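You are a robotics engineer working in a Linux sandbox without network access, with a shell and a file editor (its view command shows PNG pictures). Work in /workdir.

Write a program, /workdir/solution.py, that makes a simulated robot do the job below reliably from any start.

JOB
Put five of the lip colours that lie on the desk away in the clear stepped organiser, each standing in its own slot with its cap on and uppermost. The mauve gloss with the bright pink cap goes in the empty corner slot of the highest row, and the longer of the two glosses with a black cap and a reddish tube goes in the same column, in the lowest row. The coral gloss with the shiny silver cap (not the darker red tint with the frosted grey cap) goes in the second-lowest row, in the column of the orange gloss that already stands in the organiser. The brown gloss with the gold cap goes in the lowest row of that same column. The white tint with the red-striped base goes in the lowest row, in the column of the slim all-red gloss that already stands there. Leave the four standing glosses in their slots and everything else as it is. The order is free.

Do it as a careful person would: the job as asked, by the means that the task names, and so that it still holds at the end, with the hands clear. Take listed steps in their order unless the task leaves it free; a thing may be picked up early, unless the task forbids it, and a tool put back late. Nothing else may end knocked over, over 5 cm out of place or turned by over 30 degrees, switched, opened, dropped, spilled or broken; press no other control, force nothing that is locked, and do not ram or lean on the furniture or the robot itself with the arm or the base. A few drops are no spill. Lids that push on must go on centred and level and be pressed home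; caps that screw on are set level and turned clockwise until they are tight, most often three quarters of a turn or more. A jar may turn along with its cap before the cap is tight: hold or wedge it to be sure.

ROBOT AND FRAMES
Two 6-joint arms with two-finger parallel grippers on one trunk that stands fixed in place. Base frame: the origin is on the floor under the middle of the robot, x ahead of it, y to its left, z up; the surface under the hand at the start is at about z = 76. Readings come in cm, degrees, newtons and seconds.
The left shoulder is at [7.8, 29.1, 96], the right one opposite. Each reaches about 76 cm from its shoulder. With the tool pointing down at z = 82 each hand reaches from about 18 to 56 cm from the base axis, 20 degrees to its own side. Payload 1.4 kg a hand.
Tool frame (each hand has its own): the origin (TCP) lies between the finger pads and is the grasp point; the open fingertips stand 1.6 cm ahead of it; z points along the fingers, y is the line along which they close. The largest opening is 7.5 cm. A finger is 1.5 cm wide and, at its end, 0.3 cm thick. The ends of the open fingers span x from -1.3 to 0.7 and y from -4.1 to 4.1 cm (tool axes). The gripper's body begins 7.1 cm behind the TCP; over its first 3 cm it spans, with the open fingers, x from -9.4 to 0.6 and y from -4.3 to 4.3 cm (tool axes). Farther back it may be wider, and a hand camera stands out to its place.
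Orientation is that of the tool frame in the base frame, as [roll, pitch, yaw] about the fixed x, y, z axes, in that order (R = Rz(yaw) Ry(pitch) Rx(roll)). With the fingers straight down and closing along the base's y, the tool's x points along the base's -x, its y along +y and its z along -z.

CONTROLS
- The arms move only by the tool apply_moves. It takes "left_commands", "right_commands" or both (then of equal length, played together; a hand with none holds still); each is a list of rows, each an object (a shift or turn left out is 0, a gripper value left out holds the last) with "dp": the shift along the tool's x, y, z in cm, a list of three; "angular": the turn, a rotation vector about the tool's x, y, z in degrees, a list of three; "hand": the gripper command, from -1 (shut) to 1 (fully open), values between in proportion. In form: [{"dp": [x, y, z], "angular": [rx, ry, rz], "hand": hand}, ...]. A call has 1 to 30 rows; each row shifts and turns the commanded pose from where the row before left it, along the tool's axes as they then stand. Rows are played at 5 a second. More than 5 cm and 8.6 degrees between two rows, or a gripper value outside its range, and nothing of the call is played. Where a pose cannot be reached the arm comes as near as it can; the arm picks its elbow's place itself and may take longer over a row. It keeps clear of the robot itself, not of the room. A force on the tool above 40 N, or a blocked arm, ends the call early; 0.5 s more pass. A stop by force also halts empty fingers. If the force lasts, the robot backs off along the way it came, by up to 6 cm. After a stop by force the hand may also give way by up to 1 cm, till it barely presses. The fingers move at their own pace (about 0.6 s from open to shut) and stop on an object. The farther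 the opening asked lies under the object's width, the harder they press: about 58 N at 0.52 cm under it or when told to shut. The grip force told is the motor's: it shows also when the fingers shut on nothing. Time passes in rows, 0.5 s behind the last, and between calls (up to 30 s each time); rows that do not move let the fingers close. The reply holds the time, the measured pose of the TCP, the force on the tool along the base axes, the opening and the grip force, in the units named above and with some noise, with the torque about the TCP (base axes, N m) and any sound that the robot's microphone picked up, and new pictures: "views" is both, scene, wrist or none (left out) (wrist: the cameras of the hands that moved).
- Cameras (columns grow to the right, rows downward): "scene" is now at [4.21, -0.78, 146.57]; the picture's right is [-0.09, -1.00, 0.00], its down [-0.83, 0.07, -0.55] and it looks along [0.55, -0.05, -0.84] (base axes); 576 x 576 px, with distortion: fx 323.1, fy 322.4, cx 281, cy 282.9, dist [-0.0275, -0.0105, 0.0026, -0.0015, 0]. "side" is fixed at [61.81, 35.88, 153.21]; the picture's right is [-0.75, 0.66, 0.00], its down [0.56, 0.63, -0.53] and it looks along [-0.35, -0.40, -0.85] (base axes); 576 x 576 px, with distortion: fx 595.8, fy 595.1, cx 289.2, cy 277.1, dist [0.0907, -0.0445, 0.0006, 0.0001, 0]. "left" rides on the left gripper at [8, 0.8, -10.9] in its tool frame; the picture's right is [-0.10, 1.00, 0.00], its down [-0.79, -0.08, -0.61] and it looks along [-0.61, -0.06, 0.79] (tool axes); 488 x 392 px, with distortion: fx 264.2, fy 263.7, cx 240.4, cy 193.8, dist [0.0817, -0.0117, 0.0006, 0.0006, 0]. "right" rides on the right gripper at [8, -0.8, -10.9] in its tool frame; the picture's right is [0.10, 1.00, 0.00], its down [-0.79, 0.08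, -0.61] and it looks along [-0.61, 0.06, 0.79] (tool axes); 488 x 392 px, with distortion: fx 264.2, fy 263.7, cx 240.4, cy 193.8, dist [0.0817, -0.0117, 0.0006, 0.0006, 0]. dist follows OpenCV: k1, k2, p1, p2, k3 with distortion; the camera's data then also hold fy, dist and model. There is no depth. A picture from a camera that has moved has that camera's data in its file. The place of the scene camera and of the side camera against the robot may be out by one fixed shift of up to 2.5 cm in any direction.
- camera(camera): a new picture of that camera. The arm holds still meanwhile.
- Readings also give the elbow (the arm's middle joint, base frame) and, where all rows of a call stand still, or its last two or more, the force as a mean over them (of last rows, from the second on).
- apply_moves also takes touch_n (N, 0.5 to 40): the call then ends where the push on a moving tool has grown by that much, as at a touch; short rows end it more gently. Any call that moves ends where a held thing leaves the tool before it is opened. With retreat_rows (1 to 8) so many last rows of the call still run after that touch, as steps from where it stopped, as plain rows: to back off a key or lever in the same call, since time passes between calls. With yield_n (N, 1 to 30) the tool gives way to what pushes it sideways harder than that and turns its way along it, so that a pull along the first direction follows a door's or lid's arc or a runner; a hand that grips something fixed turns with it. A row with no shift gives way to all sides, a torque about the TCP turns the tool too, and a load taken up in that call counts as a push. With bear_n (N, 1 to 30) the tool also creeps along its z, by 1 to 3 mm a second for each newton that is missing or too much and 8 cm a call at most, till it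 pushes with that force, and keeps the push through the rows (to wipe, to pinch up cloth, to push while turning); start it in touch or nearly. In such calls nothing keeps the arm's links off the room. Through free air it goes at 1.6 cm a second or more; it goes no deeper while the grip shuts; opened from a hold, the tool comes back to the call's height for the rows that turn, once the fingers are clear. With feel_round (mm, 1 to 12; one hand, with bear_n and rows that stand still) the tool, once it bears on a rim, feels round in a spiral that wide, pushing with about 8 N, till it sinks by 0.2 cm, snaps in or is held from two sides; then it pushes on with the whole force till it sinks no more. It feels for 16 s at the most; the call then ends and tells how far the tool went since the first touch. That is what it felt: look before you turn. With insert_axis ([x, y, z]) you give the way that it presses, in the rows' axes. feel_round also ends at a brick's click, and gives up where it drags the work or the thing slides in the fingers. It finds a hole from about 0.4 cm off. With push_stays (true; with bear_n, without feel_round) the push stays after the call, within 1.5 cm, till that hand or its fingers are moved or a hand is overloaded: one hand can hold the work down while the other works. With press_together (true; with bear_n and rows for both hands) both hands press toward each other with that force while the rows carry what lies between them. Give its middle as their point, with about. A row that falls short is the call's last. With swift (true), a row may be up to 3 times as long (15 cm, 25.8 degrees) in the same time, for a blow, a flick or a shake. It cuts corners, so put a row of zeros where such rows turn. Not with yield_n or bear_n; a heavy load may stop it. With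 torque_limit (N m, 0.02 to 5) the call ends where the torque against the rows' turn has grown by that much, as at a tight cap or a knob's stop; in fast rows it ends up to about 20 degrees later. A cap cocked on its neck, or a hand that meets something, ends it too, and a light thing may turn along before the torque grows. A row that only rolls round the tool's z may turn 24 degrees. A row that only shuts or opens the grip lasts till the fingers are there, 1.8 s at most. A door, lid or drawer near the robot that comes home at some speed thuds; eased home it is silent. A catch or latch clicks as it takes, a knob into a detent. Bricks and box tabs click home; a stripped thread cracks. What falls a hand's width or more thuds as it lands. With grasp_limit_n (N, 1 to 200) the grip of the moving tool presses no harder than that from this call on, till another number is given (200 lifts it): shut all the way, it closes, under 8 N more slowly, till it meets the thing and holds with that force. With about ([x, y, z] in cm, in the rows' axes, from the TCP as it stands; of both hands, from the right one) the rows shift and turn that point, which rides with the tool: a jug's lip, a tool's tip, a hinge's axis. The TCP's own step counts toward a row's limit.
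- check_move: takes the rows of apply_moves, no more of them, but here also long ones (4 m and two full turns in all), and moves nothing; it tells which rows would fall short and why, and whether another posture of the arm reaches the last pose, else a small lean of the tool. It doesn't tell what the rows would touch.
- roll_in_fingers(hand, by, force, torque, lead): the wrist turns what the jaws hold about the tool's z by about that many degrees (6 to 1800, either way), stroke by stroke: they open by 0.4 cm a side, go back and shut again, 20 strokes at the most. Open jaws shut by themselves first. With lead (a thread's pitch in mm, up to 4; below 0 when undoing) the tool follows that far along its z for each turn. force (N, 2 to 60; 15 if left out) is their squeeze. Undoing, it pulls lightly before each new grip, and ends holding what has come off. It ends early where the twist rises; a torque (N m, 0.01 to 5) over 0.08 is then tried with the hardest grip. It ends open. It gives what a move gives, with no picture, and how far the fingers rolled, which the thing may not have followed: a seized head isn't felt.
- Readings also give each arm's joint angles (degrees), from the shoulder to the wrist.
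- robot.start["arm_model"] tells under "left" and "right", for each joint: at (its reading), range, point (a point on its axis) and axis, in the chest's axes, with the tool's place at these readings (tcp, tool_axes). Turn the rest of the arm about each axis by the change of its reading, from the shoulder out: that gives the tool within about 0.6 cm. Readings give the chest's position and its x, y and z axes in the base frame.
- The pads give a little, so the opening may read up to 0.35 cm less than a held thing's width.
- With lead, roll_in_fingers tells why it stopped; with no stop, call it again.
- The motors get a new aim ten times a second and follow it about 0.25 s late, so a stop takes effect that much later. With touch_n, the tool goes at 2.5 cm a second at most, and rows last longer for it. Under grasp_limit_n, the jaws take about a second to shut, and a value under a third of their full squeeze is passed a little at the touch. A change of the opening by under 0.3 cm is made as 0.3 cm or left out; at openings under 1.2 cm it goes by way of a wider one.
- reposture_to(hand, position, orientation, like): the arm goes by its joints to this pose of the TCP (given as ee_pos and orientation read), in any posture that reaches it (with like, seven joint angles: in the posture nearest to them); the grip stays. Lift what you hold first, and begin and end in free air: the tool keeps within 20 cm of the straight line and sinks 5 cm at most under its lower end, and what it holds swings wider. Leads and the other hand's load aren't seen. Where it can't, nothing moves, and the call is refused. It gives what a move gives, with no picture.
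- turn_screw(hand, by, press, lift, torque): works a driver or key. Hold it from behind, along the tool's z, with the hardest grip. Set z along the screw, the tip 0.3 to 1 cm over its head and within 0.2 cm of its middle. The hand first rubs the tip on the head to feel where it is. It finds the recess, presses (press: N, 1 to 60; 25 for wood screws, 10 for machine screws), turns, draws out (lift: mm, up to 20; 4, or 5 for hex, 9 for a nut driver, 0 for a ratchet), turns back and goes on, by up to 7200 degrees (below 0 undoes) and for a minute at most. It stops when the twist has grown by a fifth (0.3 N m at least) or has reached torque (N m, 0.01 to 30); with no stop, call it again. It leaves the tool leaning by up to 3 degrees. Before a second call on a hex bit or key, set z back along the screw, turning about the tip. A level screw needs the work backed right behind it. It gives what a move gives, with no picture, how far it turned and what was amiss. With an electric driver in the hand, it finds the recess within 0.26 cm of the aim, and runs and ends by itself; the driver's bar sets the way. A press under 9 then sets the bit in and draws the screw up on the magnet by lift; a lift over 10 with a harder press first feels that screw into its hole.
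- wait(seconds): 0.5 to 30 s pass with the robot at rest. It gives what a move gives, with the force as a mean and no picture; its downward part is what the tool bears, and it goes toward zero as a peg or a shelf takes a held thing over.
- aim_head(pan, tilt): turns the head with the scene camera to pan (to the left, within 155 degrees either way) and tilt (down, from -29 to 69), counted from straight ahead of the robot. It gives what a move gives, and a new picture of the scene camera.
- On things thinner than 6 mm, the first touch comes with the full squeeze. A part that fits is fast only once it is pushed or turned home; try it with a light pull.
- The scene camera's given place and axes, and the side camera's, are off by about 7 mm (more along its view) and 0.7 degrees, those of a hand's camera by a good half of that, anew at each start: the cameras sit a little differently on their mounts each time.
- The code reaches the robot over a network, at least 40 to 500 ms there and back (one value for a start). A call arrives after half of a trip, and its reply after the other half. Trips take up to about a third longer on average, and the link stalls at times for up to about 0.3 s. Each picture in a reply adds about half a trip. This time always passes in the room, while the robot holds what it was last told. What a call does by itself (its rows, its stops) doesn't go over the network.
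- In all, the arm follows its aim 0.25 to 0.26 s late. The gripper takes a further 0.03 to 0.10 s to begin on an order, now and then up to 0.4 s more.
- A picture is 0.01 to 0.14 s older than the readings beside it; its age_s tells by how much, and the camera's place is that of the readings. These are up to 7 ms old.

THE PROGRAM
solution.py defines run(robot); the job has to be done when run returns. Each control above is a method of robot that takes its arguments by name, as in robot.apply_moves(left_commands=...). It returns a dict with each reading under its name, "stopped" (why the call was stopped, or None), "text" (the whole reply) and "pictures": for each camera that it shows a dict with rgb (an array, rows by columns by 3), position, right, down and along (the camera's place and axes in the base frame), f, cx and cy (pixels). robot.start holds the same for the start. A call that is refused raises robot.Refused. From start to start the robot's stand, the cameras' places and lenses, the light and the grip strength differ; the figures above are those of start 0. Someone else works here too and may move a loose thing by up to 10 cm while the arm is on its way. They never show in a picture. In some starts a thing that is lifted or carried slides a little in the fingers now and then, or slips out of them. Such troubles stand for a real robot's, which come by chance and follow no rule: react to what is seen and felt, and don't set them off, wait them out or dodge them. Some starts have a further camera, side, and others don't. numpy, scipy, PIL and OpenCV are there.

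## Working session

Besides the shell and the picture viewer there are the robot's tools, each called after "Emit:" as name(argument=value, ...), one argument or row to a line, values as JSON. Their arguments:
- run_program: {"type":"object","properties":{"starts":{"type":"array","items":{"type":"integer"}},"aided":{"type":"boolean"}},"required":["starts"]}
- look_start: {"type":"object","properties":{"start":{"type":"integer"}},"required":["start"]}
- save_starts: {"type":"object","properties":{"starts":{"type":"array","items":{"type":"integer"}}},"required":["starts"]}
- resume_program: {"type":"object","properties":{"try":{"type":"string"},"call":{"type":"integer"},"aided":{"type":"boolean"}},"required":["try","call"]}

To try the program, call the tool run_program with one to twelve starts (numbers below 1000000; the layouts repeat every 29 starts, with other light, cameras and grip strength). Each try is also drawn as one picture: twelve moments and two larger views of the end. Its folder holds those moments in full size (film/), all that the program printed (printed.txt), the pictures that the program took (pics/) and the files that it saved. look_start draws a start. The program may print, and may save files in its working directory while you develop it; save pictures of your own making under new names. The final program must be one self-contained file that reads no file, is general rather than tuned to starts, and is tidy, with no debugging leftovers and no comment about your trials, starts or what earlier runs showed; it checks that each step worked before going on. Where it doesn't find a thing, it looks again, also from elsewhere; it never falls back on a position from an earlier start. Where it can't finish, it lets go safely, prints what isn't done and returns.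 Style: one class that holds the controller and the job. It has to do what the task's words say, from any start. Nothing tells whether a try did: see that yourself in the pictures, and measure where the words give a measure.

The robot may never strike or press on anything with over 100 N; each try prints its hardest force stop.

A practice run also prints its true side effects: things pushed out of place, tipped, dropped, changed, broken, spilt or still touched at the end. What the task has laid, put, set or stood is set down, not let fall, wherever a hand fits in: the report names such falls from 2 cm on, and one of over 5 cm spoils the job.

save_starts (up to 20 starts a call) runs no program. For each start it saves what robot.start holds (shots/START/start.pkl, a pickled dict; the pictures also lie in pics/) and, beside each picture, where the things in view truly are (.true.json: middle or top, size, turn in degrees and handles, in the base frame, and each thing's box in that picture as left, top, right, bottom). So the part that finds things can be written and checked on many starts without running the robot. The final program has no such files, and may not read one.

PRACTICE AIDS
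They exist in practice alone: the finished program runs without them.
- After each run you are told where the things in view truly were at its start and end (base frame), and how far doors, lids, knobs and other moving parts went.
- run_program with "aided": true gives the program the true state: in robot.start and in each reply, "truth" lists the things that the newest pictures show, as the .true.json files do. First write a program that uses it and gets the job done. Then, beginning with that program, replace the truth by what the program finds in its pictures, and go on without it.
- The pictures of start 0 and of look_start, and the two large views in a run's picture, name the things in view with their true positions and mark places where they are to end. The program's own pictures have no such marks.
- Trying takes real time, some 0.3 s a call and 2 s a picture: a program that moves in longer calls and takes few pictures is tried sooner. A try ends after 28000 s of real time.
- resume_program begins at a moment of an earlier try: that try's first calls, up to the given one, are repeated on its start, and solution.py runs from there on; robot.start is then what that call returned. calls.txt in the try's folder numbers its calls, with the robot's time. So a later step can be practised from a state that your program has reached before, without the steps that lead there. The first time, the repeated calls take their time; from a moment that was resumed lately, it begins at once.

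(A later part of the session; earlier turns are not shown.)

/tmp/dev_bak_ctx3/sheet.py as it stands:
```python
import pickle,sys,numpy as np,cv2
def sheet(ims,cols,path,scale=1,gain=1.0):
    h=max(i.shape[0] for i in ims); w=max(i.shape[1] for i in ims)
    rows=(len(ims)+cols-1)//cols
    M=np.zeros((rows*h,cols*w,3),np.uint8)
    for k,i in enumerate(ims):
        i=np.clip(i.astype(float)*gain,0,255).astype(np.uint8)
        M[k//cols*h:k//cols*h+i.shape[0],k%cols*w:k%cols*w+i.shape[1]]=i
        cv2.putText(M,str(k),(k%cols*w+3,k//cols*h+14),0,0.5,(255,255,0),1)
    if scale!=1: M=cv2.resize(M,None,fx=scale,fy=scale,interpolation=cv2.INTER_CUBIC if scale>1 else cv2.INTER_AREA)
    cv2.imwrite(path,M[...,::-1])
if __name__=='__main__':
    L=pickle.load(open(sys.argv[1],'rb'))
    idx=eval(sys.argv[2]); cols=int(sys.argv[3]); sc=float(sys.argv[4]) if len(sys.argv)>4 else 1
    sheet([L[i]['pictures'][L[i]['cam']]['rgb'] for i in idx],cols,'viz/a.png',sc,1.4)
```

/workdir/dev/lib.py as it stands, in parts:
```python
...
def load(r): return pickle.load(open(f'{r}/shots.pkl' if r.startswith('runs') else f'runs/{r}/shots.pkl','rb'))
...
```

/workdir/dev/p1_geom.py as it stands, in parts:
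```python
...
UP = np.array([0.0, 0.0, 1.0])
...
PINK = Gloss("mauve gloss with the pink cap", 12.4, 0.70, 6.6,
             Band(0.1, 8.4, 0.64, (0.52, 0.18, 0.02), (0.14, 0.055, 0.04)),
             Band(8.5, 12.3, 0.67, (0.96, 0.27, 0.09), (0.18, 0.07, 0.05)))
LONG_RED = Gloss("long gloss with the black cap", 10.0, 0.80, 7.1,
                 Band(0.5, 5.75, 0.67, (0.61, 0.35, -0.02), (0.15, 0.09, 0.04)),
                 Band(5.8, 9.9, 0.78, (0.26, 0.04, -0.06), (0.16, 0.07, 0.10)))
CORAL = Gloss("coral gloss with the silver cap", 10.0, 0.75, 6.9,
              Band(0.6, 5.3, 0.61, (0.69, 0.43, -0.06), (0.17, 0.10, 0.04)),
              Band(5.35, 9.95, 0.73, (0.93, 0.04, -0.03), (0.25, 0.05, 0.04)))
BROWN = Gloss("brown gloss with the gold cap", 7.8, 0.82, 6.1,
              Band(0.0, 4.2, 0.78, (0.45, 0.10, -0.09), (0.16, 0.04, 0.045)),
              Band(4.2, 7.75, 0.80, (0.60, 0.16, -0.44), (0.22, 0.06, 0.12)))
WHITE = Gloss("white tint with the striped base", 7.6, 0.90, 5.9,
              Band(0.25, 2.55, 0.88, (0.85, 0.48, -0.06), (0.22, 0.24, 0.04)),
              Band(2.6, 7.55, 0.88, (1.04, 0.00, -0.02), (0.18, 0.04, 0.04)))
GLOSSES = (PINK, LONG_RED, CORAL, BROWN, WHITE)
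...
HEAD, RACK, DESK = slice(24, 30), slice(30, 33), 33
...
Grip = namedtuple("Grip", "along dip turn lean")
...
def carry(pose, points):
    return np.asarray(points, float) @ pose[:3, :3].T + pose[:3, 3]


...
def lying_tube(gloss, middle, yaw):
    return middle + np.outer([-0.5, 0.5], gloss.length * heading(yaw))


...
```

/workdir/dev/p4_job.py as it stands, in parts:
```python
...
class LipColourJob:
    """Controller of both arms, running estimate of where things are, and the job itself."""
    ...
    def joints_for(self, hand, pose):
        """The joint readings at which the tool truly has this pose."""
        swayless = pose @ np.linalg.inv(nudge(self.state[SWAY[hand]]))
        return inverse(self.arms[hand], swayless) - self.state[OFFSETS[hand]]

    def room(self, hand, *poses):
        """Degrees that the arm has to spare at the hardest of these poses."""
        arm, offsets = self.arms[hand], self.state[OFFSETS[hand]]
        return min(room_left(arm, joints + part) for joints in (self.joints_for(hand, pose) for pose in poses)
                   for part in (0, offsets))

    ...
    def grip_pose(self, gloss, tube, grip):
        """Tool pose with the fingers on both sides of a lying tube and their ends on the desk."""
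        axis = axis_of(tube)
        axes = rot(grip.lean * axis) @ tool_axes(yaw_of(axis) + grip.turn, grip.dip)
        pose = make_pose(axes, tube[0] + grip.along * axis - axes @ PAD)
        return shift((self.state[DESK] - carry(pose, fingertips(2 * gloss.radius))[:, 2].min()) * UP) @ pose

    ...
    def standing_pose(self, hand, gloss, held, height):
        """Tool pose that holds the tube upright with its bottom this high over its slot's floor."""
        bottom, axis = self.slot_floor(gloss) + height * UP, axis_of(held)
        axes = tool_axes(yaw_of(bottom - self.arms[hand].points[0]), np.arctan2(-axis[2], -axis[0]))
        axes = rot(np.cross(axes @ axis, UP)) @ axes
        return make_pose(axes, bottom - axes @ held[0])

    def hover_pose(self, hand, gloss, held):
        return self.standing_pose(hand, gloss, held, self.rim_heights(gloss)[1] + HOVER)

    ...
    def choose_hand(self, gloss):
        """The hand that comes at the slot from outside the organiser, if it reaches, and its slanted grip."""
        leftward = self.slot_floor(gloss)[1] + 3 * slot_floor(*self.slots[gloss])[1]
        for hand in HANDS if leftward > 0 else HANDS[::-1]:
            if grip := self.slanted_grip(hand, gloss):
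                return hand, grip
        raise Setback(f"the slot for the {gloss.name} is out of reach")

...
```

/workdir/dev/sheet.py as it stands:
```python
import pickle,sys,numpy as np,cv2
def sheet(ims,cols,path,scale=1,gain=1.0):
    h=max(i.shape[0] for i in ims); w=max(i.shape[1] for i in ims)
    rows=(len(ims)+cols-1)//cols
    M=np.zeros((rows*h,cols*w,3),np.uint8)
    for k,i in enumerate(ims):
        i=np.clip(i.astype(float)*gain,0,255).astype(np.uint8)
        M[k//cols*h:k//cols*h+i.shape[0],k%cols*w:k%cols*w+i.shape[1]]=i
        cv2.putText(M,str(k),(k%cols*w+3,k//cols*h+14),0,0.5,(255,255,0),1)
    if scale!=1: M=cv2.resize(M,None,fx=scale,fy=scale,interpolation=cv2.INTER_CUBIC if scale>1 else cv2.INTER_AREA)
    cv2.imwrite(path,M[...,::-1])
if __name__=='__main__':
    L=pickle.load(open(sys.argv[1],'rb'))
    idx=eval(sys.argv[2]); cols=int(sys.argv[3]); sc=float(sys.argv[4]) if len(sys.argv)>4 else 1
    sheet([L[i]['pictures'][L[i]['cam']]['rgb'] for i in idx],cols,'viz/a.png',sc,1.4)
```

```bash
cd /workdir; cat > dev/marg.py <<'E'
import sys,re,glob,numpy as np
np.set_printoptions(precision=2,suppress=True,linewidth=200)
def arr(s): return np.array(s.split(),float)
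for d in sorted(sum((glob.glob(f'runs/{a}*') for a in sys.argv[1:]),[])):
    try: L=open(d+'/log.txt').read().split('\n')
    except FileNotFoundError: continue
    sc=[];dn=[];held=[];herr=[];slot=[];sh=[];ev=[];fails=0;serr=[];derr=[];F=0;sb=[];lf=0
    for l in L:
        if m:=re.search(r'spot (\w+) e ([\d.-]+)',l):
            (sc if m[1]=='scene' else dn).append(float(m[2]))
            if k:=re.search(r'err \[([^]]*)\]',l): (serr if m[1]=='scene' else derr).append(np.abs(arr(k[1])).max())
        if m:=re.search(r'held e \[([^]]*)\]',l):
            held.append(arr(m[1]))
            if k:=re.search(r'err \[([^]]*)\]',l): herr.append(np.linalg.norm(arr(k[1])[:2]))
        if m:=re.search(r'in slot ([\d.-]+)',l): slot.append(float(m[1]))
        if m:=re.search(r'reg (\w+) (first)? (True|False) \[([^]]*)\]',l):
            if m[3]=='True': ev.append(arr(m[4])[0]); sh.append(arr(m[4])[1])
            else: fails+=1
        if m:=re.search(r' F \[([^]]*)\]',l): F=max(F,np.linalg.norm(arr(m[1].replace(',',' '))))
        if '!!!!!' in l: sb.append(l[14:110])
        if 'lower False' in l: lf+=1
    mx=lambda a:max(a) if len(a) else 0
    mn=lambda a:min(a) if len(a) else 0
    print(d[5:],'survey %.2f (err %.1f) down %.2f (err %.1f)'%(mn(sc),mx(serr),mn(dn),mx(derr)),'held',np.min(held,0) if held else '','err %.2f slot %.2f rim %.2f share %.2f regfail %d F %.0f lowF %d'%(mx(herr),mn(slot),mn(ev),mn(sh),fails,F,lf))
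    for s in sb: print('     ',s)
E
python dev/marg.py 012 013; ls -la --time-style=full-iso runs/013*/log.txt runs/013*/solution.py | cut -c30-
```

```text
012_start0 survey 0.46 (err 0.3) down 0.49 (err 1.1) held [0.34 0.33] err 0.20 slot 0.45 rim 0.19 share 0.56 regfail 1 F 8 lowF 1
012_start3 survey 0.39 (err 1.6) down 0.50 (err 1.3) held [0.31 0.34] err 0.29 slot 0.45 rim 0.20 share 0.53 regfail 4 F 17 lowF 1
013_start12 survey 0.47 (err 1.0) down 0.54 (err 0.8) held [0.29 0.32] err 0.18 slot 0.48 rim 0.16 share 0.63 regfail 2 F 17 lowF 1
013_start13 survey 0.46 (err 2.0) down 0.53 (err 1.1) held [0.33 0.31] err 0.32 slot 0.09 rim 0.07 share 0.61 regfail 2 F 14 lowF 2
      the coral gloss with the silver cap has slid too far in the fingers #214
      the right arm stopped in row 3 (right hand): the held thing left the tool; the commanded pose is
013_start5 survey 0.44 (err 0.8) down 0.50 (err 1.4) held [0.33 0.32] err 0.19 slot 0.46 rim 0.11 share 0.61 regfail 2 F 12 lowF 2
013_start6 survey 0.42 (err 2.1) down 0.50 (err 1.2) held [0.31 0.32] err 0.23 slot 0.00 rim 0.12 share 0.57 regfail 3 F 10 lowF 4
      the mauve gloss with the pink cap has slid too far in the fingers #72
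      the mauve gloss with the pink cap has slid too far in the fingers #113
013_start8 survey 0.46 (err 1.6) down 0.51 (err 0.7) held [0.32 0.34] err 0.24 slot 0.46 rim 0.22 share 0.55 regfail 4 F 15 lowF 1
013_start9 survey 0.48 (err 1.5) down 0.52 (err 1.0) held [0.31 0.32] err 0.20 slot 0.09 rim 0.15 share 0.61 regfail 2 F 13 lowF 2
      the right arm stopped in row 5 (right hand): the held thing left the tool; the commanded pose is
      the right arm stopped in row 4 (right hand): the held thing left the tool; the commanded pose is
9 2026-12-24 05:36:18.326073165 +0000 runs/013_start12/log.txt
7 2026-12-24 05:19:20.084293888 +0000 runs/013_start12/solution.py
8 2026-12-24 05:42:42.312414981 +0000 runs/013_start13/log.txt
7 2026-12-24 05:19:19.762706236 +0000 runs/013_start13/solution.py
9 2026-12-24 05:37:54.454068848 +0000 runs/013_start5/log.txt
7 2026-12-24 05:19:21.312608739 +0000 runs/013_start5/solution.py
4 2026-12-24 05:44:15.466222526 +0000 runs/013_start6/log.txt
7 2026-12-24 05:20:02.646615812 +0000 runs/013_start6/solution.py
0 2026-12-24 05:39:15.059351611 +0000 runs/013_start8/log.txt
7 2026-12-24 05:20:05.165531092 +0000 runs/013_start8/solution.py
2 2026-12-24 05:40:11.934062674 +0000 runs/013_start9/log.txt
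7 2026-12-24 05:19:23.315600802 +0000 runs/013_start9/solution.py
```

```bash
cd /workdir; awk '/===== mauve/,/===== long/' runs/013_start6/log.txt | sed -e 's/ rack \[.*//' | cut -c1-200 | sed -n '28,175p' | grep -v settled
```

```text
  touch: tips at [75.93 75.94 75.93 75.94] desk 76.16
#39 t69 l n2 {'grasp_limit_n': 45} [38.98, 10.99, 77.69] F [-2.7, 1.8, 4.9] o 1.27 42.5  
#40 t71 l n7  [38.23, 11.38, 81.89] F [-0.4, -0.1, -2.3] o 1.27 42.5  
#41 t75 l n16  [30.58, 27.05, 81.16] F [-0.3, 0.6, 1.8] o 1.27 42.4  
#42 t76 l n3  [30.19, 27.21, 78.96] F [-1.1, -0.9, 1.6] o 1.27 42.2  
#43 t79 l n14 {'bear_n': 2} [30.12, 27.26, 77.56] F [-1.5, 0.1, 5.4] o 1.27 42.1  
#44 t81 l n6 {'bear_n': 2} [30.12, 27.26, 77.56] F [-1.7, 0.1, 4.2] o 1.27 41.9  
  touch: tips at [75.83 75.83 75.83 75.83] desk 76.11
#45 t82 l n2  [30.41, 27.08, 77.59] F [-0.7, 0.2, 4.0] o 2.37 0.1  
#46 t84 l n4  [29.69, 27.1, 80.7] F [-0.5, 0.0, -1.1] o 2.37 0.0  
#47 t88 r n19  [60.93, -5.44, 94.51] F [0.5, 0.9, 0.2] o 7.5 0.0  
  pic12 reg right  True [0.36 0.91] d [ 0.27 -0.11 -0.13] [-0.03 -0.29 -0.2 ]
#50 t92 l n7  [30.83, 28.16, 86.04] F [-3.4, -2.0, 0.5] o 7.45 0.0  
  pic13 spot left e 0.70 [29.4  27.53 76.79] yaw 50 err [-0.41 -0.61 -0.49 -0.54]
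#53 t95 l n3  [30.51, 28.46, 81.05] F [-0.5, 0.0, 1.2] o 7.45 0.1  
  pic14 spot left e 0.71 [29.43 27.56 76.79] yaw 50 err [-0.38 -0.58 -0.45 -0.53]
#56 t99 l n2  [30.51, 28.51, 80.91] F [0.1, -0.2, 0.3] o 3.25 0.2  
#57 t100 l n3  [30.13, 28.67, 79.12] F [0.2, -0.2, 1.8] o 3.25 0.0  
#58 t101 l n2  [29.97, 28.58, 78.74] F [-4.0, -0.7, 2.1] o 3.25 0.0  
#59 t102 l n2  [30.3, 28.64, 78.64] F [-0.4, 0.9, 0.2] o 3.25 0.1  
#60 t106 l n14 {'bear_n': 2} [30.42, 28.69, 78.16] F [-1.5, 0.0, 5.6] o 3.24 0.0  
#61 t107 l n6 {'bear_n': 2} [30.42, 28.69, 78.16] F [-2.0, -0.3, 5.9] o 3.24 0.2  
  touch: tips at [76.94 76.92 76.3  76.28] desk 76.09
#62 t109 l n2 {'grasp_limit_n': 45} [30.25, 28.8, 78.14] F [0.6, 2.0, 5.0] o 1.3 40.7  
#63 t111 l n7  [30.08, 28.65, 82.79] F [1.8, 0.3, -2.9] o 1.3 40.4  
#64 t117 l n29  [62.73, 5.56, 93.86] F [-5.1, 2.9, -1.1] o 1.3 40.7  
  pic15 reg left  True [0.2  0.79] d [-0.07 -0.1  -0.13] [-0.03  0.17  0.14]
#67 t121 l n6  [68.54, 2.94, 92.27] F [-5.1, 2.1, 0.8] o 1.3 40.5  
  pic16 reg right  True [0.38 0.95] d [-0.07  0.01  0.02] [0.13 0.05 0.09]
  pic17 reg left  False [-0.03  0.03] d [0. 0. 0.] [-0. -0. -0.]
  held e [0.35 0.34] [ 5.04  0.02  5.52 -4.34 -0.06 -2.59] moved [-0.44  0.02  0.6 ] turn -5.7 miss [ 1.16 -0.41  6.5 ] lean [-6.31  2.08] err [ 0.16 -0.07  0.08]

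!!!!! setback the mauve gloss with the pink cap has slid too far in the fingers #72
#73 t130 l n7  [62.59, 5.45, 91.12] F [-4.2, 2.1, -4.2] o 1.3 39.9  
#74 t136 l n30  [31.61, 28.47, 81.2] F [0.4, -0.9, 1.6] o 1.3 41.0  
#75 t137 l n1  [31.61, 28.48, 81.2] F [0.1, -0.3, 1.6] o 1.3 40.2  
#76 t138 l n3  [30.16, 28.58, 79.46] F [0.5, -0.5, 0.7] o 1.3 41.1  
#77 t142 l n14 {'bear_n': 2} [29.87, 28.38, 78.77] F [-0.7, 0.4, 4.0] o 1.3 40.2  
#78 t144 l n6 {'bear_n': 2} [29.8, 28.27, 78.72] F [-0.4, 0.8, 4.7] o 1.3 40.2  
  touch: tips at [77.5  77.51 76.82 76.83] desk 76.12
#79 t145 l n2  [29.77, 28.46, 78.17] F [-0.4, 0.2, 2.1] o 2.41 0.1  
#80 t146 l n4  [29.73, 28.56, 81.42] F [1.4, -0.8, -2.0] o 2.41 0.1  
#81 t148 l n2  [29.74, 28.57, 81.46] F [2.4, 1.1, -1.6] o 7.5 0.0  
#82 t150 l n11  [21.83, 40.04, 98.4] F [2.1, -0.5, 1.2] o 7.5 0.1  
#83 t151 r n2  [60.58, -5.38, 92.9] F [3.6, 1.6, 0.5] o 7.5 0.0  
  pic18 reg right  True [0.46 0.92] d [-0.09  0.01 -0.03] [ 0.14  0.04 -0.  ]
  in slot 0.00
#86 t158 r n19  [23.27, -39.82, 96.92] F [1.4, -0.7, 0.7] o 7.5 0.1  
  pic19 spot scene e 0.53 [27.53 26.59 76.81] yaw 51 err [-1.71 -1.03 -1.6  -1.11]
#88 t163 r n19  [60.18, -5.53, 94.18] F [-7.9, -2.3, -2.1] o 7.5 0.1  
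  pic20 reg right  True [0.37 0.93] d [ 0.16 -0.02 -0.06] [ 0.08 -0.12 -0.18]
#92 t168 l n10  [28.07, 27.96, 86.15] F [-1.1, 0.4, 0.8] o 7.5 0.1  
  pic21 spot left e 0.69 [28.8  26.93 76.8 ] yaw 50 err [-0.53 -0.62 -0.24 -0.85]
#95 t172 l n3  [29.25, 27.76, 80.85] F [-2.6, -0.1, 2.2] o 7.5 0.0  
  pic22 spot left e 0.72 [28.87 26.99 76.8 ] yaw 50 err [-0.47 -0.54 -0.16 -0.79]
#98 t176 l n2  [29.48, 27.74, 80.64] F [-0.2, -1.2, 1.3] o 3.2 0.0  
#99 t177 l n3  [29.49, 27.92, 78.99] F [-1.5, -1.1, 1.8] o 3.2 0.1  
#100 t180 l n14 {'bear_n': 2} [29.48, 27.9, 78.16] F [-1.7, -0.8, 4.8] o 3.2 0.0  
#101 t182 l n6 {'bear_n': 2} [29.48, 27.89, 78.16] F [-1.5, -1.1, 6.0] o 3.2 0.0  
  touch: tips at [76.89 76.92 76.24 76.27] desk 76.10
#102 t184 l n2 {'grasp_limit_n': 45} [29.24, 27.94, 78.13] F [-1.3, 0.8, 5.4] o 1.27 41.9  
#103 t186 l n7  [29.15, 27.84, 82.83] F [-0.3, 0.5, -1.7] o 1.27 41.1  
#104 t192 l n29  [62.69, 6.05, 93.54] F [-6.2, 3.6, -1.5] o 1.27 41.6  
  pic23 reg left  True [0.21 0.79] d [-0.06 -0.08 -0.06] [-0.02  0.09  0.09]
#108 t197 l n6  [68.49, 2.94, 91.11] F [8.8, -4.2, 0.0] o 1.27 40.9  
  pic24 reg right  True [0.37 0.92] d [-0.02 -0.01 -0.01] [0.04 0.02 0.08]
  pic25 reg left  True [0.12 0.76] d [-0.04  0.16  0.25] [0.11 0.11 0.15]
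  held e [0.35 0.32] [ 4.95 -0.    4.77 -5.   -0.06 -2.63] moved [-0.11 -0.    0.03] turn -0.6 miss [0.14 0.05 5.49] lean [-0.6  -0.39] err [-0.03 -0.05 -0.11]

!!!!! setback the mauve gloss with the pink cap has slid too far in the fingers #113
#114 t205 l n7  [62.24, 5.52, 91.04] F [-3.7, 2.2, -5.1] o 1.29 41.5  
#115 t211 l n30  [30.29, 27.6, 81.35] F [0.7, -0.1, 0.9] o 1.29 40.9  
#116 t212 l n1  [30.29, 27.6, 81.36] F [-0.7, 0.0, 0.7] o 1.29 41.5  
#117 t213 l n3  [28.97, 27.66, 79.51] F [-0.1, -1.4, 1.8] o 1.29 41.7  
#118 t214 l n2  [28.8, 27.83, 79.22] F [0.1, 0.2, -0.3] o 1.29 41.0  
#119 t218 l n14 {'bear_n': 2} [28.6, 27.67, 78.61] F [-1.5, -0.5, 5.6] o 1.29 41.7  
#120 t220 l n6 {'bear_n': 2} [28.55, 27.59, 78.56] F [-1.0, 0.2, 5.8] o 1.29 41.6  
  touch: tips at [77.26 77.29 76.57 76.61] desk 76.06
#121 t221 l n2  [28.82, 27.73, 78.14] F [-0.1, -0.7, 4.9] o 2.38 0.2  
#122 t222 l n4  [28.75, 27.63, 81.03] F [2.4, 0.9, -1.9] o 2.39 0.1  
#123 t224 l n2  [28.71, 27.63, 81.08] F [1.3, 1.4, -0.8] o 7.47 0.0  
#124 t226 l n11  [21.45, 40.17, 98.32] F [1.1, -0.4, -1.2] o 7.47 0.1  
#125 t227 r n2  [60.57, -5.3, 93.56] F [-7.3, -2.1, -1.8] o 7.5 0.0  
  pic26 reg right  True [0.38 0.94] d [-0.09 -0.04 -0.08] [-0.01  0.1   0.05]
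  in slot 0.00
#128 t234 r n19  [23.4, -39.9, 97.46] F [2.4, 0.1, 0.1] o 7.5 0.2  
  pic27 spot scene e 0.51 [26.76 26.27 76.77] yaw 52 err [-1.44 -1.18 -1.41 -1.2 ]
#130 t239 r n19  [60.51, -5.37, 93.69] F [-8.5, -2.0, -2.0] o 7.5 0.2  
  pic28 reg right  True [0.37 0.93] d [ 0.2  -0.01 -0.01] [ 0.08 -0.23 -0.15]
#133 t243 l n10  [27.07, 27.45, 85.94] F [1.2, 0.8, 1.6] o 7.47 0.1  
  pic29 spot left e 0.69 [28.21 26.79 76.77] yaw 50 err [-0.11 -0.57  0.15 -0.78]
#136 t246 l n3  [28.28, 27.71, 81.04] F [-1.3, -0.6, 1.0] o 7.47 0.0  
  pic30 spot left e 0.72 [28.26 26.81 76.77] yaw 51 err [-0.04 -0.55  0.19 -0.74]
#139 t250 l n2  [28.37, 27.69, 80.82] F [-0.9, 0.1, 0.4] o 3.17 0.1  
#140 t251 l n3  [28.66, 27.77, 79.08] F [-4.1, -0.4, 1.9] o 3.17 0.1  
#141 t252 l n2  [28.73, 27.84, 78.93] F [-0.4, 0.1, 2.1] o 3.17 0.0  
#142 t255 l n14 {'bear_n': 2} [28.78, 27.8, 78.16] F [0.6, 0.9, 5.6] o 3.17 0.1  
#143 t257 l n6 {'bear_n': 2} [28.78, 27.81, 78.15] F [0.3, 0.8, 6.1] o 3.17 0.0  
  touch: tips at [76.81 76.82 76.17 76.17] desk 76.07
#144 t258 l n2 {'grasp_limit_n': 45} [28.5, 27.95, 78.14] F [-0.9, 1.4, 5.1] o 1.27 41.6  
#145 t260 l n7  [28.33, 27.93, 82.76] F [-0.1, 0.8, -2.0] o 1.27 41.1  
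#146 t267 l n29  [62.63, 5.52, 94.09] F [-3.1, 2.3, -1.8] o 1.27 41.3  
  pic31 reg left  True [0.18 0.79] d [ 0.01 -0.07 -0.08] [-0.04  0.12  0.01]
#149 t270 l n6  [68.59, 2.69, 92.11] F [5.9, -3.2, 2.3] o 1.27 41.6  
  pic32 reg right  True [0.38 0.94] d [-0.06 -0.02 -0.04] [0.02 0.14 0.1 ]
  pic33 reg left  False [-0.06 -0.12] d [0. 0. 0.] [ 0.  0. -0.]
  held e [0.35 0.34] [ 5.41  0.01  4.76 -4.75 -0.08 -2.35] moved [ 0.01  0.01 -0.11] turn 0.2 miss [ 0.14 -0.18  5.96] lean [-0.25 -0.57] err [ 0.12  0.03 -0.04]
  [-0.21 -0.07  4.65]  [ 0.15 -0.17  5.12]  [ 0.13 -0.05  4.53]  [-0.11  0.05  3.92] lower True #158
  pic34 reg right  True [0.35 0.9 ] d [-0.    0.01 -0.  ] [0.06 0.04 0.01]
  pic35 reg left  True [0.19 0.83] d [0.19 0.02 0.09] [ 0.02 -0.09  0.14]
  held e [0.37 0.36] [ 5.31 -0.    4.85 -4.9  -0.06 -2.19] moved [-0.1  -0.01  0.09] turn 0.4 miss [-0.15 -0.17  3.92] lean [ 0.83 -0.86] err [-0.13  0.04 -0.08]
  [-0.14 -0.06  3.32]  [-0.06 -0.1   3.27]  [ 0.01 -0.06  3.2 ]  [ 0.19 -0.13  3.15] lower False #166
#167 t290 l n5  [68.38, 3.01, 90.47] F [-2.9, 0.6, -1.1] o 1.27 41.2  
  pic36 reg right  True [0.38 0.94] d [-0.02  0.   -0.01] [0.02 0.1  0.02]
  pic37 reg left  True [0.16 0.81] d [0.05 0.   0.04] [-0.01 -0.07  0.05]
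  held e [0.37 0.36] [ 5.35  0.    4.82 -4.86 -0.07 -2.21] moved [ 0.04  0.   -0.03] turn 0.1 miss [-0.17 -0.05  4.74] lean [ 1.03 -1.1 ] err [ 0.01  0.07 -0.06]
  [ 0.02 -0.1   4.93]  [-0.01 -0.02  4.31]  [-0.03  0.02  4.16] lower True #174
  pic38 reg right  True [0.36 0.91] d [ 0.    0.01 -0.01] [ 0.03 -0.02  0.02]
  pic39 reg left  True [0.17 0.82] d [ 0.04 -0.01 -0.02] [-0.06  0.01  0.03]
  held e [0.37 0.36] [ 5.31 -0.    4.89 -4.91 -0.08 -2.14] moved [-0.04 -0.    0.07] turn -0.0 miss [ 0.03 -0.07  4.14] lean [ 0.54 -1.05] err [ 0.12  0.04 -0.06]
  [ 0.18 -0.03  4.03]  [0.08 0.03 3.74]  [-0.11  0.11  2.94]  [-0.03  0.05  2.96]  [ 0.17 -0.05  3.09] lower False #183
#184 t308 l n5  [68.5, 3.17, 90.93] F [1.8, -0.6, -0.5] o 1.27 41.4  
  pic40 reg right  True [0.38 0.93] d [-0.02  0.   -0.01] [ 0.    0.02 -0.  ]
  pic41 reg left  True [0.12 0.78] d [0.1  0.02 0.03] [0.05 0.   0.07]
  held e [0.36 0.35] [ 5.33 -0.    4.9  -4.84 -0.08 -2.19] moved [0.02 0.   0.01] turn -0.3 miss [-0.02  0.03  5.14] lean [ 0.47 -1.08] err [ 0.06  0.03 -0.06]
  [0.01 0.02 5.14]  [ 0.12 -0.05  5.12]  [ 0.   -0.04  4.28]  [ 0.08 -0.07  4.33]  [0.   0.03 3.86] lower True #193
  pic42 reg right  True [0.36 0.91] d [-0.01  0.   -0.  ] [0.04 0.01 0.01]
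  pic43 reg left  True [0.18 0.83] d [-0.05 -0.04 -0.03] [-0.11 -0.02 -0.  ]
  held e [0.36 0.36] [ 5.31 -0.    4.9  -4.89 -0.07 -2.15] moved [-0.02 -0.   -0.  ] turn 0.2 miss [0.05 0.05 3.93] lean [ 0.51 -1.05] err [-0.12  0.05 -0.07]
  [ 0.04 -0.    3.69]  [0.06 0.04 3.44]  [-0.27  0.08  2.37]  [0.03 0.02 2.65]  [0.17 0.01 2.56] lower False #202
#203 t329 l n5  [68.71, 3.02, 91.5] F [4.7, -2.8, 1.5] o 1.27 41.3  
  pic44 reg right  True [0.37 0.93] d [-0.01 -0.01 -0.01] [ 0.01 -0.03  0.01]
  pic45 reg left  False [0.06 0.61] d [0. 0. 0.] [ 0.  0. -0.]
  held e [0.35 0.35] [ 5.32  0.    4.83 -4.86 -0.07 -2.26] moved [ 0.    0.   -0.07] turn -0.2 miss [ 0.26 -0.02  5.72] lean [ 0.24 -0.95] err [-0.12 -0.03  0.02]
  [-0.17  0.1   4.62]  [-0.05  0.08  4.7 ]  [-0.05  0.03  3.96] lower True #211
  pic46 reg right  True [0.36 0.91] d [-0.01  0.02 -0.  ] [0.02 0.02 0.02]
  pic47 reg left  True [0.18 0.82] d [-0.08  0.06  0.  ] [-0.19  0.07  0.08]
  held e [0.37 0.36] [ 5.29 -0.    4.9  -4.93 -0.07 -2.12] moved [-0.03 -0.01  0.06] turn 0.4 miss [0.02 0.08 3.88] lean [ 0.86 -1.27] err [-0.15 -0.17 -0.02]
  [ 0.14 -0.08  3.92]  [0.02 0.06 3.32]  [0.13 0.06 3.35]  [0.16 0.06 2.96]  [-0.1   0.02  2.21]  [-0.02  0.02  2.11]  [-0.13  0.1   1.67] lower True #222
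  [-0.01 -0.02  1.79] lower False #223
#224 t352 l n2  [68.42, 2.97, 87.5] F [-5.1, 1.8, 0.3] o 2.38 0.1  
#225 t355 l n13  [61.28, 6.04, 92.49] F [5.0, -1.8, -1.1] o 2.38 0.1  
```

```bash
cd /workdir; grep -h "held e" runs/01[23]*/log.txt | sed -e 's/held e \(\[[^]]*\]\) \[[^]]*\]/\1/' | awk '{print}' | python -c "
import sys,re,numpy as np
for l in sys.stdin:
    m=np.array(re.search(r'moved \[([^]]*)\]',l)[1].split(),float); t=float(re.search(r'turn (\S+)',l)[1])
    if np.abs(m).max()>0.45 or abs(t)>2.5: print(l.rstrip())
"; echo; grep -h "lower False" runs/01[23]*/log.txt | sed -e 's/.*\(\[[^]]*\]  \[[^]]*\]  \[[^]]*\] lower\)/\1/' | cut -c1-120; echo; grep -B3 -A12 '!!!!!' runs/013_start13/log.txt | sed -e 's/ rack \[.*//' | cut -c1-200
```

```text
  [0.46 0.43] moved [-3.   -0.03  2.97] turn -23.9 miss [4.48 1.91 6.84] lean [-22.71  -9.86] err [-0.27 -0.17  0.  ]
  [0.35 0.34] moved [-0.44  0.02  0.6 ] turn -5.7 miss [ 1.16 -0.41  6.5 ] lean [-6.31  2.08] err [ 0.16 -0.07  0.08]

[ 0.07 -0.04  0.28]  [0.19 0.06 0.13]  [0.29 0.17 0.15] lower False #235
[0.08 0.04 0.15]  [0.16 0.07 0.14]  [0.21 0.06 0.1 ] lower False #258
[-0.12 -0.05  0.14]  [-0.12 -0.02  0.12]  [0.21 0.16 0.26] lower False #229
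  [-0.22 -0.13  0.53]  [0.16 0.07 0.6 ] lower False #270
  [0.04 0.03 4.02]  [0.13 0.13 3.95] lower False #412
[ 0.09 -0.03  0.34]  [ 0.25 -0.09  0.13]  [ 0.35 -0.15  0.09] lower False #93
[0.12 0.08 0.11]  [0.12 0.08 0.11]  [0.21 0.11 0.11] lower False #234
[-0.06 -0.1   3.27]  [ 0.01 -0.06  3.2 ]  [ 0.19 -0.13  3.15] lower False #166
[-0.11  0.11  2.94]  [-0.03  0.05  2.96]  [ 0.17 -0.05  3.09] lower False #183
[-0.27  0.08  2.37]  [0.03 0.02 2.65]  [0.17 0.01 2.56] lower False #202
  [-0.01 -0.02  1.79] lower False #223
[-0.05  0.08  1.33]  [-0.29 -0.04  0.51]  [0.25 0.   0.85] lower False #99
[0.06 0.06 0.18]  [0.24 0.12 0.16]  [0.28 0.13 0.15] lower False #286
[0.11 0.03 0.17]  [0.24 0.13 0.16]  [0.31 0.11 0.14] lower False #429

  pic41 reg right  True [0.29 0.92] d [ 0.12 -0.04 -0.17] [-0.1  -0.12 -0.08]
  held e [0.46 0.43] [ 2.46 -0.03  7.91 -2.46 -0.04 -0.79] moved [-3.   -0.03  2.97] turn -23.9 miss [4.48 1.91 6.84] lean [-22.71  -9.86] err [-0.27 -0.17  0.  ]

!!!!! setback the coral gloss with the silver cap has slid too far in the fingers #214
#215 t416 r n7  [62.21, -6.64, 91.91] F [9.4, 3.5, -1.2] o 1.28 45.9  
#216 t422 r n30  [31.74, -28.63, 81.08] F [-1.2, 0.2, 5.0] o 1.27 44.3  
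#217 t424 r n1  [31.72, -28.61, 81.08] F [-0.4, 0.3, 4.3] o 1.27 45.0  
#218 t426 r n3  [30.97, -28.37, 79.06] F [-0.3, 0.6, 0.5] o 0.0 17.6 stopped in row 3 (right hand): the held thing left the tool; the commanded pose is now the measured one 

!!!!! setback the right arm stopped in row 3 (right hand): the held thing left the tool; the commanded pose is now the measured one #218
#219 t428 r n5  [30.77, -28.38, 83.0] F [0.9, -0.3, -1.6] o 0.0 17.2  
#220 t429 r n2  [30.82, -28.44, 83.09] F [1.4, -0.2, -0.9] o 7.5 0.1  
#221 t432 r n11  [22.9, -40.12, 97.64] F [2.9, -0.1, 1.3] o 7.5 0.0  
#222 t434 l n2  [59.75, 3.24, 91.74] F [-9.6, 4.3, -2.4] o 7.49 0.0  
  pic42 reg left  True [0.44 0.9 ] d [ 0.01  0.01 -0.01] [-0.02 -0.01  0.05]
  in slot 0.09
#226 t442 l n19  [22.56, 39.92, 97.94] F [0.3, -1.8, -1.4] o 7.49 0.1  
  pic43 spot scene e 0.47 [ 28.4  -26.94  76.81] yaw -48 err [-1.65 -0.83 -1.22 -0.46]
#228 t447 l n19  [59.77, 3.61, 92.11] F [-9.2, 3.1, -1.3] o 7.49 0.0  
  pic44 reg left  True [0.41 0.85] d [-0.15 -0.01  0.03] [0.03 0.23 0.38]
#232 t454 r n10  [29.9, -28.79, 85.0] F [-2.2, 0.4, 1.0] o 7.5 0.1  
  pic45 spot right e 0.65 [ 29.07 -26.72  76.81] yaw -49 err [-0.93 -0.56 -0.6  -0.28]
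```

```bash
cd /workdir; cat > dev/w1.py <<'E'
exec(open('dev/lib.py').read())
st=pickle.load(open('shots/0/start.pkl','rb'))
class R: start=st
j=LipColourJob(R); j.slots={PINK:(3,0),LONG_RED:(0,0),CORAL:(1,5),BROWN:(0,5),WHITE:(0,3)}
print(j.arms['left'].links, np.degrees(j.arms['left'].limits))
for dx,dy in ((0,0),(5,-5),(5,5),(10,0),(5,0)):
    j.state[RACK]=[59.7+dx,1.37+dy,-0.02]
    for g in GLOSSES:
        hand,grip=j.choose_hand(g); arm=j.arms[hand]; out=[]
        tube=lying_tube(g,j.state[DESK]*UP+g.radius*UP,0.0)
        for sl in (35,30,25,20):
            gr=Grip(g.grip,np.pi/2+np.radians(sl),0,0); held=carry(np.linalg.inv(j.grip_pose(g,tube,gr)),tube)
            hi,lo=j.hover_pose(hand,g,held),j.standing_pose(hand,g,held,0)
            q=j.joints_for(hand,hi); b=q[2]-arm.zero[2]; u,f,_=arm.links
            res=u+f-np.sqrt(u*u+f*f+2*u*f*np.cos(b))
            out.append('%2d: bend %2.0f res %.1f room %2.0f cam %.1f dq %s'%(sl,np.degrees(b),res,j.room(hand,hi,lo),(lo@j.mounts[hand])[2,3]-76,np.round(np.degrees(j.joints_for(hand,lo)-q)[1:4]).astype(int)))
        print(dx,dy,g.name[:5],hand[0],'%.0f'%(np.degrees(grip.dip)-90),' | '.join(out))
E
python dev/w1.py
```

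```text
[26.4  25.23  7.4 ] [[-148.  173.]
 [ -88.  118.]
 [   2.  175.]
 [ -88.   88.]
 [   2.  178.]
 [-118.  118.]]
0 0 mauve l 35 35: bend 64 res 7.9 room 50 cam 9.6 dq [  5   5 -10] | 30: bend 72 res 9.8 room 58 cam 8.4 dq [  6   4 -10] | 25: bend 78 res 11.5 room 63 cam 7.1 dq [  7   3 -10] | 20: bend 83 res 13.0 room 53 cam 5.9 dq [  7   2 -10]
0 0 long  l 35 35: bend 90 res 15.1 room 67 cam 7.7 dq [  7   4 -10] | 30: bend 96 res 17.0 room 60 cam 6.5 dq [  7   3 -10] | 25: bend 101 res 18.7 room 50 cam 5.2 dq [  8   2 -11] | 20: bend 105 res 20.3 room 39 cam 4.0 dq [  9   1 -11]
0 0 coral r 35 35: bend 79 res 11.8 room 65 cam 8.3 dq [  6   4 -10] | 30: bend 86 res 13.7 room 65 cam 7.0 dq [  7   3 -10] | 25: bend 91 res 15.4 room 55 cam 5.8 dq [  8   3 -10] | 20: bend 96 res 17.0 room 45 cam 4.5 dq [  9   2 -10]
0 0 brown r 35 35: bend 88 res 14.4 room 69 cam 6.7 dq [  7   3 -10] | 30: bend 94 res 16.3 room 59 cam 5.4 dq [  8   3 -10] | 25: bend 99 res 17.9 room 49 cam 4.2 dq [  8   2 -10] | 20: bend 103 res 19.4 room 39 cam 2.9 dq [  9   1 -10]
0 0 white r 35 35: bend 80 res 12.0 room 66 cam 6.5 dq [ 6  3 -9] | 30: bend 86 res 13.8 room 63 cam 5.2 dq [ 7  2 -9] | 25: bend 91 res 15.4 room 53 cam 4.0 dq [ 8  2 -9] | 20: bend 95 res 16.8 room 43 cam 2.7 dq [ 9  1 -9]
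5 -5 mauve l 35 35: bend 28 res 1.6 room 14 cam 9.6 dq [  2   9 -11] | 30: bend 42 res 3.4 room 28 cam 8.4 dq [  4   6 -10] | 25: bend 51 res 5.1 room 37 cam 7.1 dq [ 5  4 -9] | 20: bend 59 res 6.6 room 45 cam 5.9 dq [ 6  3 -9]
5 -5 long  l 35 35: bend 68 res 8.7 room 54 cam 7.7 dq [ 5  4 -9] | 30: bend 75 res 10.6 room 61 cam 6.5 dq [ 6  3 -9] | 25: bend 81 res 12.2 room 60 cam 5.2 dq [ 7  2 -9] | 20: bend 85 res 13.7 room 50 cam 4.0 dq [ 8  1 -9]
5 -5 coral r 35 35: bend 70 res 9.2 room 56 cam 8.3 dq [  5   4 -10] | 30: bend 77 res 11.1 room 63 cam 7.0 dq [  6   4 -10] | 25: bend 82 res 12.8 room 59 cam 5.8 dq [  7   3 -10] | 20: bend 87 res 14.3 room 49 cam 4.5 dq [  8   2 -10]
5 -5 brown r 35 35: bend 79 res 11.9 room 65 cam 6.7 dq [ 6  3 -9] | 30: bend 86 res 13.7 room 63 cam 5.4 dq [ 7  3 -9] | 25: bend 91 res 15.4 room 53 cam 4.2 dq [ 8  2 -9] | 20: bend 95 res 16.8 room 43 cam 2.9 dq [ 9  1 -9]
5 -5 white r 35 35: bend 72 res 9.9 room 58 cam 6.5 dq [ 6  3 -9] | 30: bend 79 res 11.7 room 65 cam 5.2 dq [ 7  2 -9] | 25: bend 84 res 13.4 room 56 cam 4.0 dq [ 7  2 -9] | 20: bend 89 res 14.8 room 46 cam 2.7 dq [ 8  1 -9]
5 5 mauve l 35 35: bend 50 res 4.8 room 36 cam 9.6 dq [  4   6 -10] | 30: bend 59 res 6.7 room 45 cam 8.4 dq [  5   5 -10] | 25: bend 66 res 8.4 room 52 cam 7.1 dq [ 6  4 -9] | 20: bend 72 res 9.9 room 58 cam 5.9 dq [ 7  3 -9]
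5 5 long  l 35 35: bend 81 res 12.4 room 67 cam 7.7 dq [  6   4 -10] | 30: bend 87 res 14.2 room 64 cam 6.5 dq [  7   3 -10] | 25: bend 92 res 15.9 room 54 cam 5.2 dq [  8   2 -10] | 20: bend 97 res 17.4 room 44 cam 4.0 dq [  8   1 -10]
5 5 coral r 35 35: bend 53 res 5.4 room 39 cam 8.3 dq [  4   5 -10] | 30: bend 61 res 7.2 room 47 cam 7.0 dq [ 5  4 -9] | 25: bend 68 res 8.9 room 54 cam 5.8 dq [ 6  3 -9] | 20: bend 74 res 10.3 room 56 cam 4.5 dq [ 7  2 -9]
5 5 brown r 35 35: bend 64 res 7.9 room 50 cam 6.7 dq [ 5  4 -9] | 30: bend 71 res 9.6 room 57 cam 5.4 dq [ 6  3 -9] | 25: bend 77 res 11.3 room 60 cam 4.2 dq [ 7  2 -9] | 20: bend 82 res 12.7 room 50 cam 2.9 dq [ 8  1 -8]
5 5 white l 35 35: bend 73 res 10.1 room 59 cam 6.5 dq [ 6  3 -9] | 30: bend 79 res 11.9 room 65 cam 5.3 dq [ 7  2 -9] | 25: bend 85 res 13.5 room 56 cam 4.0 dq [ 7  2 -9] | 20: bend 89 res 14.9 room 46 cam 2.8 dq [ 8  1 -9]
10 0 mauve l 29 35: bend -0 res 0.0 room -14 cam 9.6 dq [ 6  0 -6] | 30: bend 18 res 0.6 room  4 cam 8.4 dq [  1  11 -12] | 25: bend 34 res 2.3 room 20 cam 7.1 dq [  4   6 -10] | 20: bend 44 res 3.8 room 30 cam 5.9 dq [ 5  3 -9]
10 0 long  l 35 35: bend 57 res 6.2 room 43 cam 7.7 dq [ 5  4 -9] | 30: bend 65 res 8.0 room 51 cam 6.5 dq [ 6  3 -9] | 25: bend 71 res 9.7 room 57 cam 5.2 dq [ 6  2 -9] | 20: bend 77 res 11.1 room 54 cam 4.0 dq [ 7  1 -8]
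10 0 coral r 35 35: bend 39 res 3.0 room 25 cam 8.3 dq [  4   6 -10] | 30: bend 50 res 4.8 room 36 cam 7.0 dq [ 5  4 -9] | 25: bend 58 res 6.5 room 44 cam 5.8 dq [ 6  3 -9] | 20: bend 64 res 7.9 room 50 cam 4.5 dq [ 6  2 -8]
10 0 brown r 35 35: bend 54 res 5.6 room 40 cam 6.7 dq [ 5  4 -9] | 30: bend 62 res 7.4 room 48 cam 5.4 dq [ 6  3 -8] | 25: bend 69 res 9.0 room 55 cam 4.2 dq [ 6  2 -8] | 20: bend 74 res 10.4 room 55 cam 2.9 dq [ 7  1 -8]
10 0 white r 35 35: bend 42 res 3.4 room 28 cam 6.5 dq [ 4  5 -9] | 30: bend 52 res 5.2 room 38 cam 5.2 dq [ 5  3 -8] | 25: bend 59 res 6.8 room 45 cam 4.0 dq [ 6  2 -8] | 20: bend 65 res 8.1 room 51 cam 2.7 dq [ 7  1 -8]
5 0 mauve l 35 35: bend 42 res 3.4 room 28 cam 9.6 dq [  3   7 -10] | 30: bend 52 res 5.2 room 38 cam 8.4 dq [  5   5 -10] | 25: bend 60 res 6.9 room 46 cam 7.1 dq [ 6  4 -9] | 20: bend 66 res 8.4 room 52 cam 5.9 dq [ 6  3 -9]
5 0 long  l 35 35: bend 75 res 10.7 room 61 cam 7.7 dq [ 6  4 -9] | 30: bend 82 res 12.6 room 66 cam 6.5 dq [ 6  3 -9] | 25: bend 87 res 14.2 room 56 cam 5.2 dq [ 7  2 -9] | 20: bend 92 res 15.7 room 46 cam 4.0 dq [ 8  1 -9]
5 0 coral r 35 35: bend 62 res 7.5 room 48 cam 8.3 dq [  5   5 -10] | 30: bend 70 res 9.3 room 56 cam 7.0 dq [ 6  4 -9] | 25: bend 76 res 11.0 room 62 cam 5.8 dq [ 7  3 -9] | 20: bend 81 res 12.5 room 53 cam 4.5 dq [ 7  2 -9]
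5 0 brown r 35 35: bend 73 res 10.0 room 59 cam 6.7 dq [ 6  3 -9] | 30: bend 79 res 11.9 room 65 cam 5.4 dq [ 7  3 -9] | 25: bend 85 res 13.5 room 56 cam 4.2 dq [ 7  2 -9] | 20: bend 89 res 14.9 room 46 cam 2.9 dq [ 8  1 -9]
5 0 white r 35 35: bend 64 res 7.7 room 50 cam 6.5 dq [ 5  3 -9] | 30: bend 71 res 9.5 room 57 cam 5.2 dq [ 6  3 -9] | 25: bend 77 res 11.1 room 60 cam 4.0 dq [ 7  2 -9] | 20: bend 82 res 12.5 room 50 cam 2.7 dq [ 8  1 -8]
```

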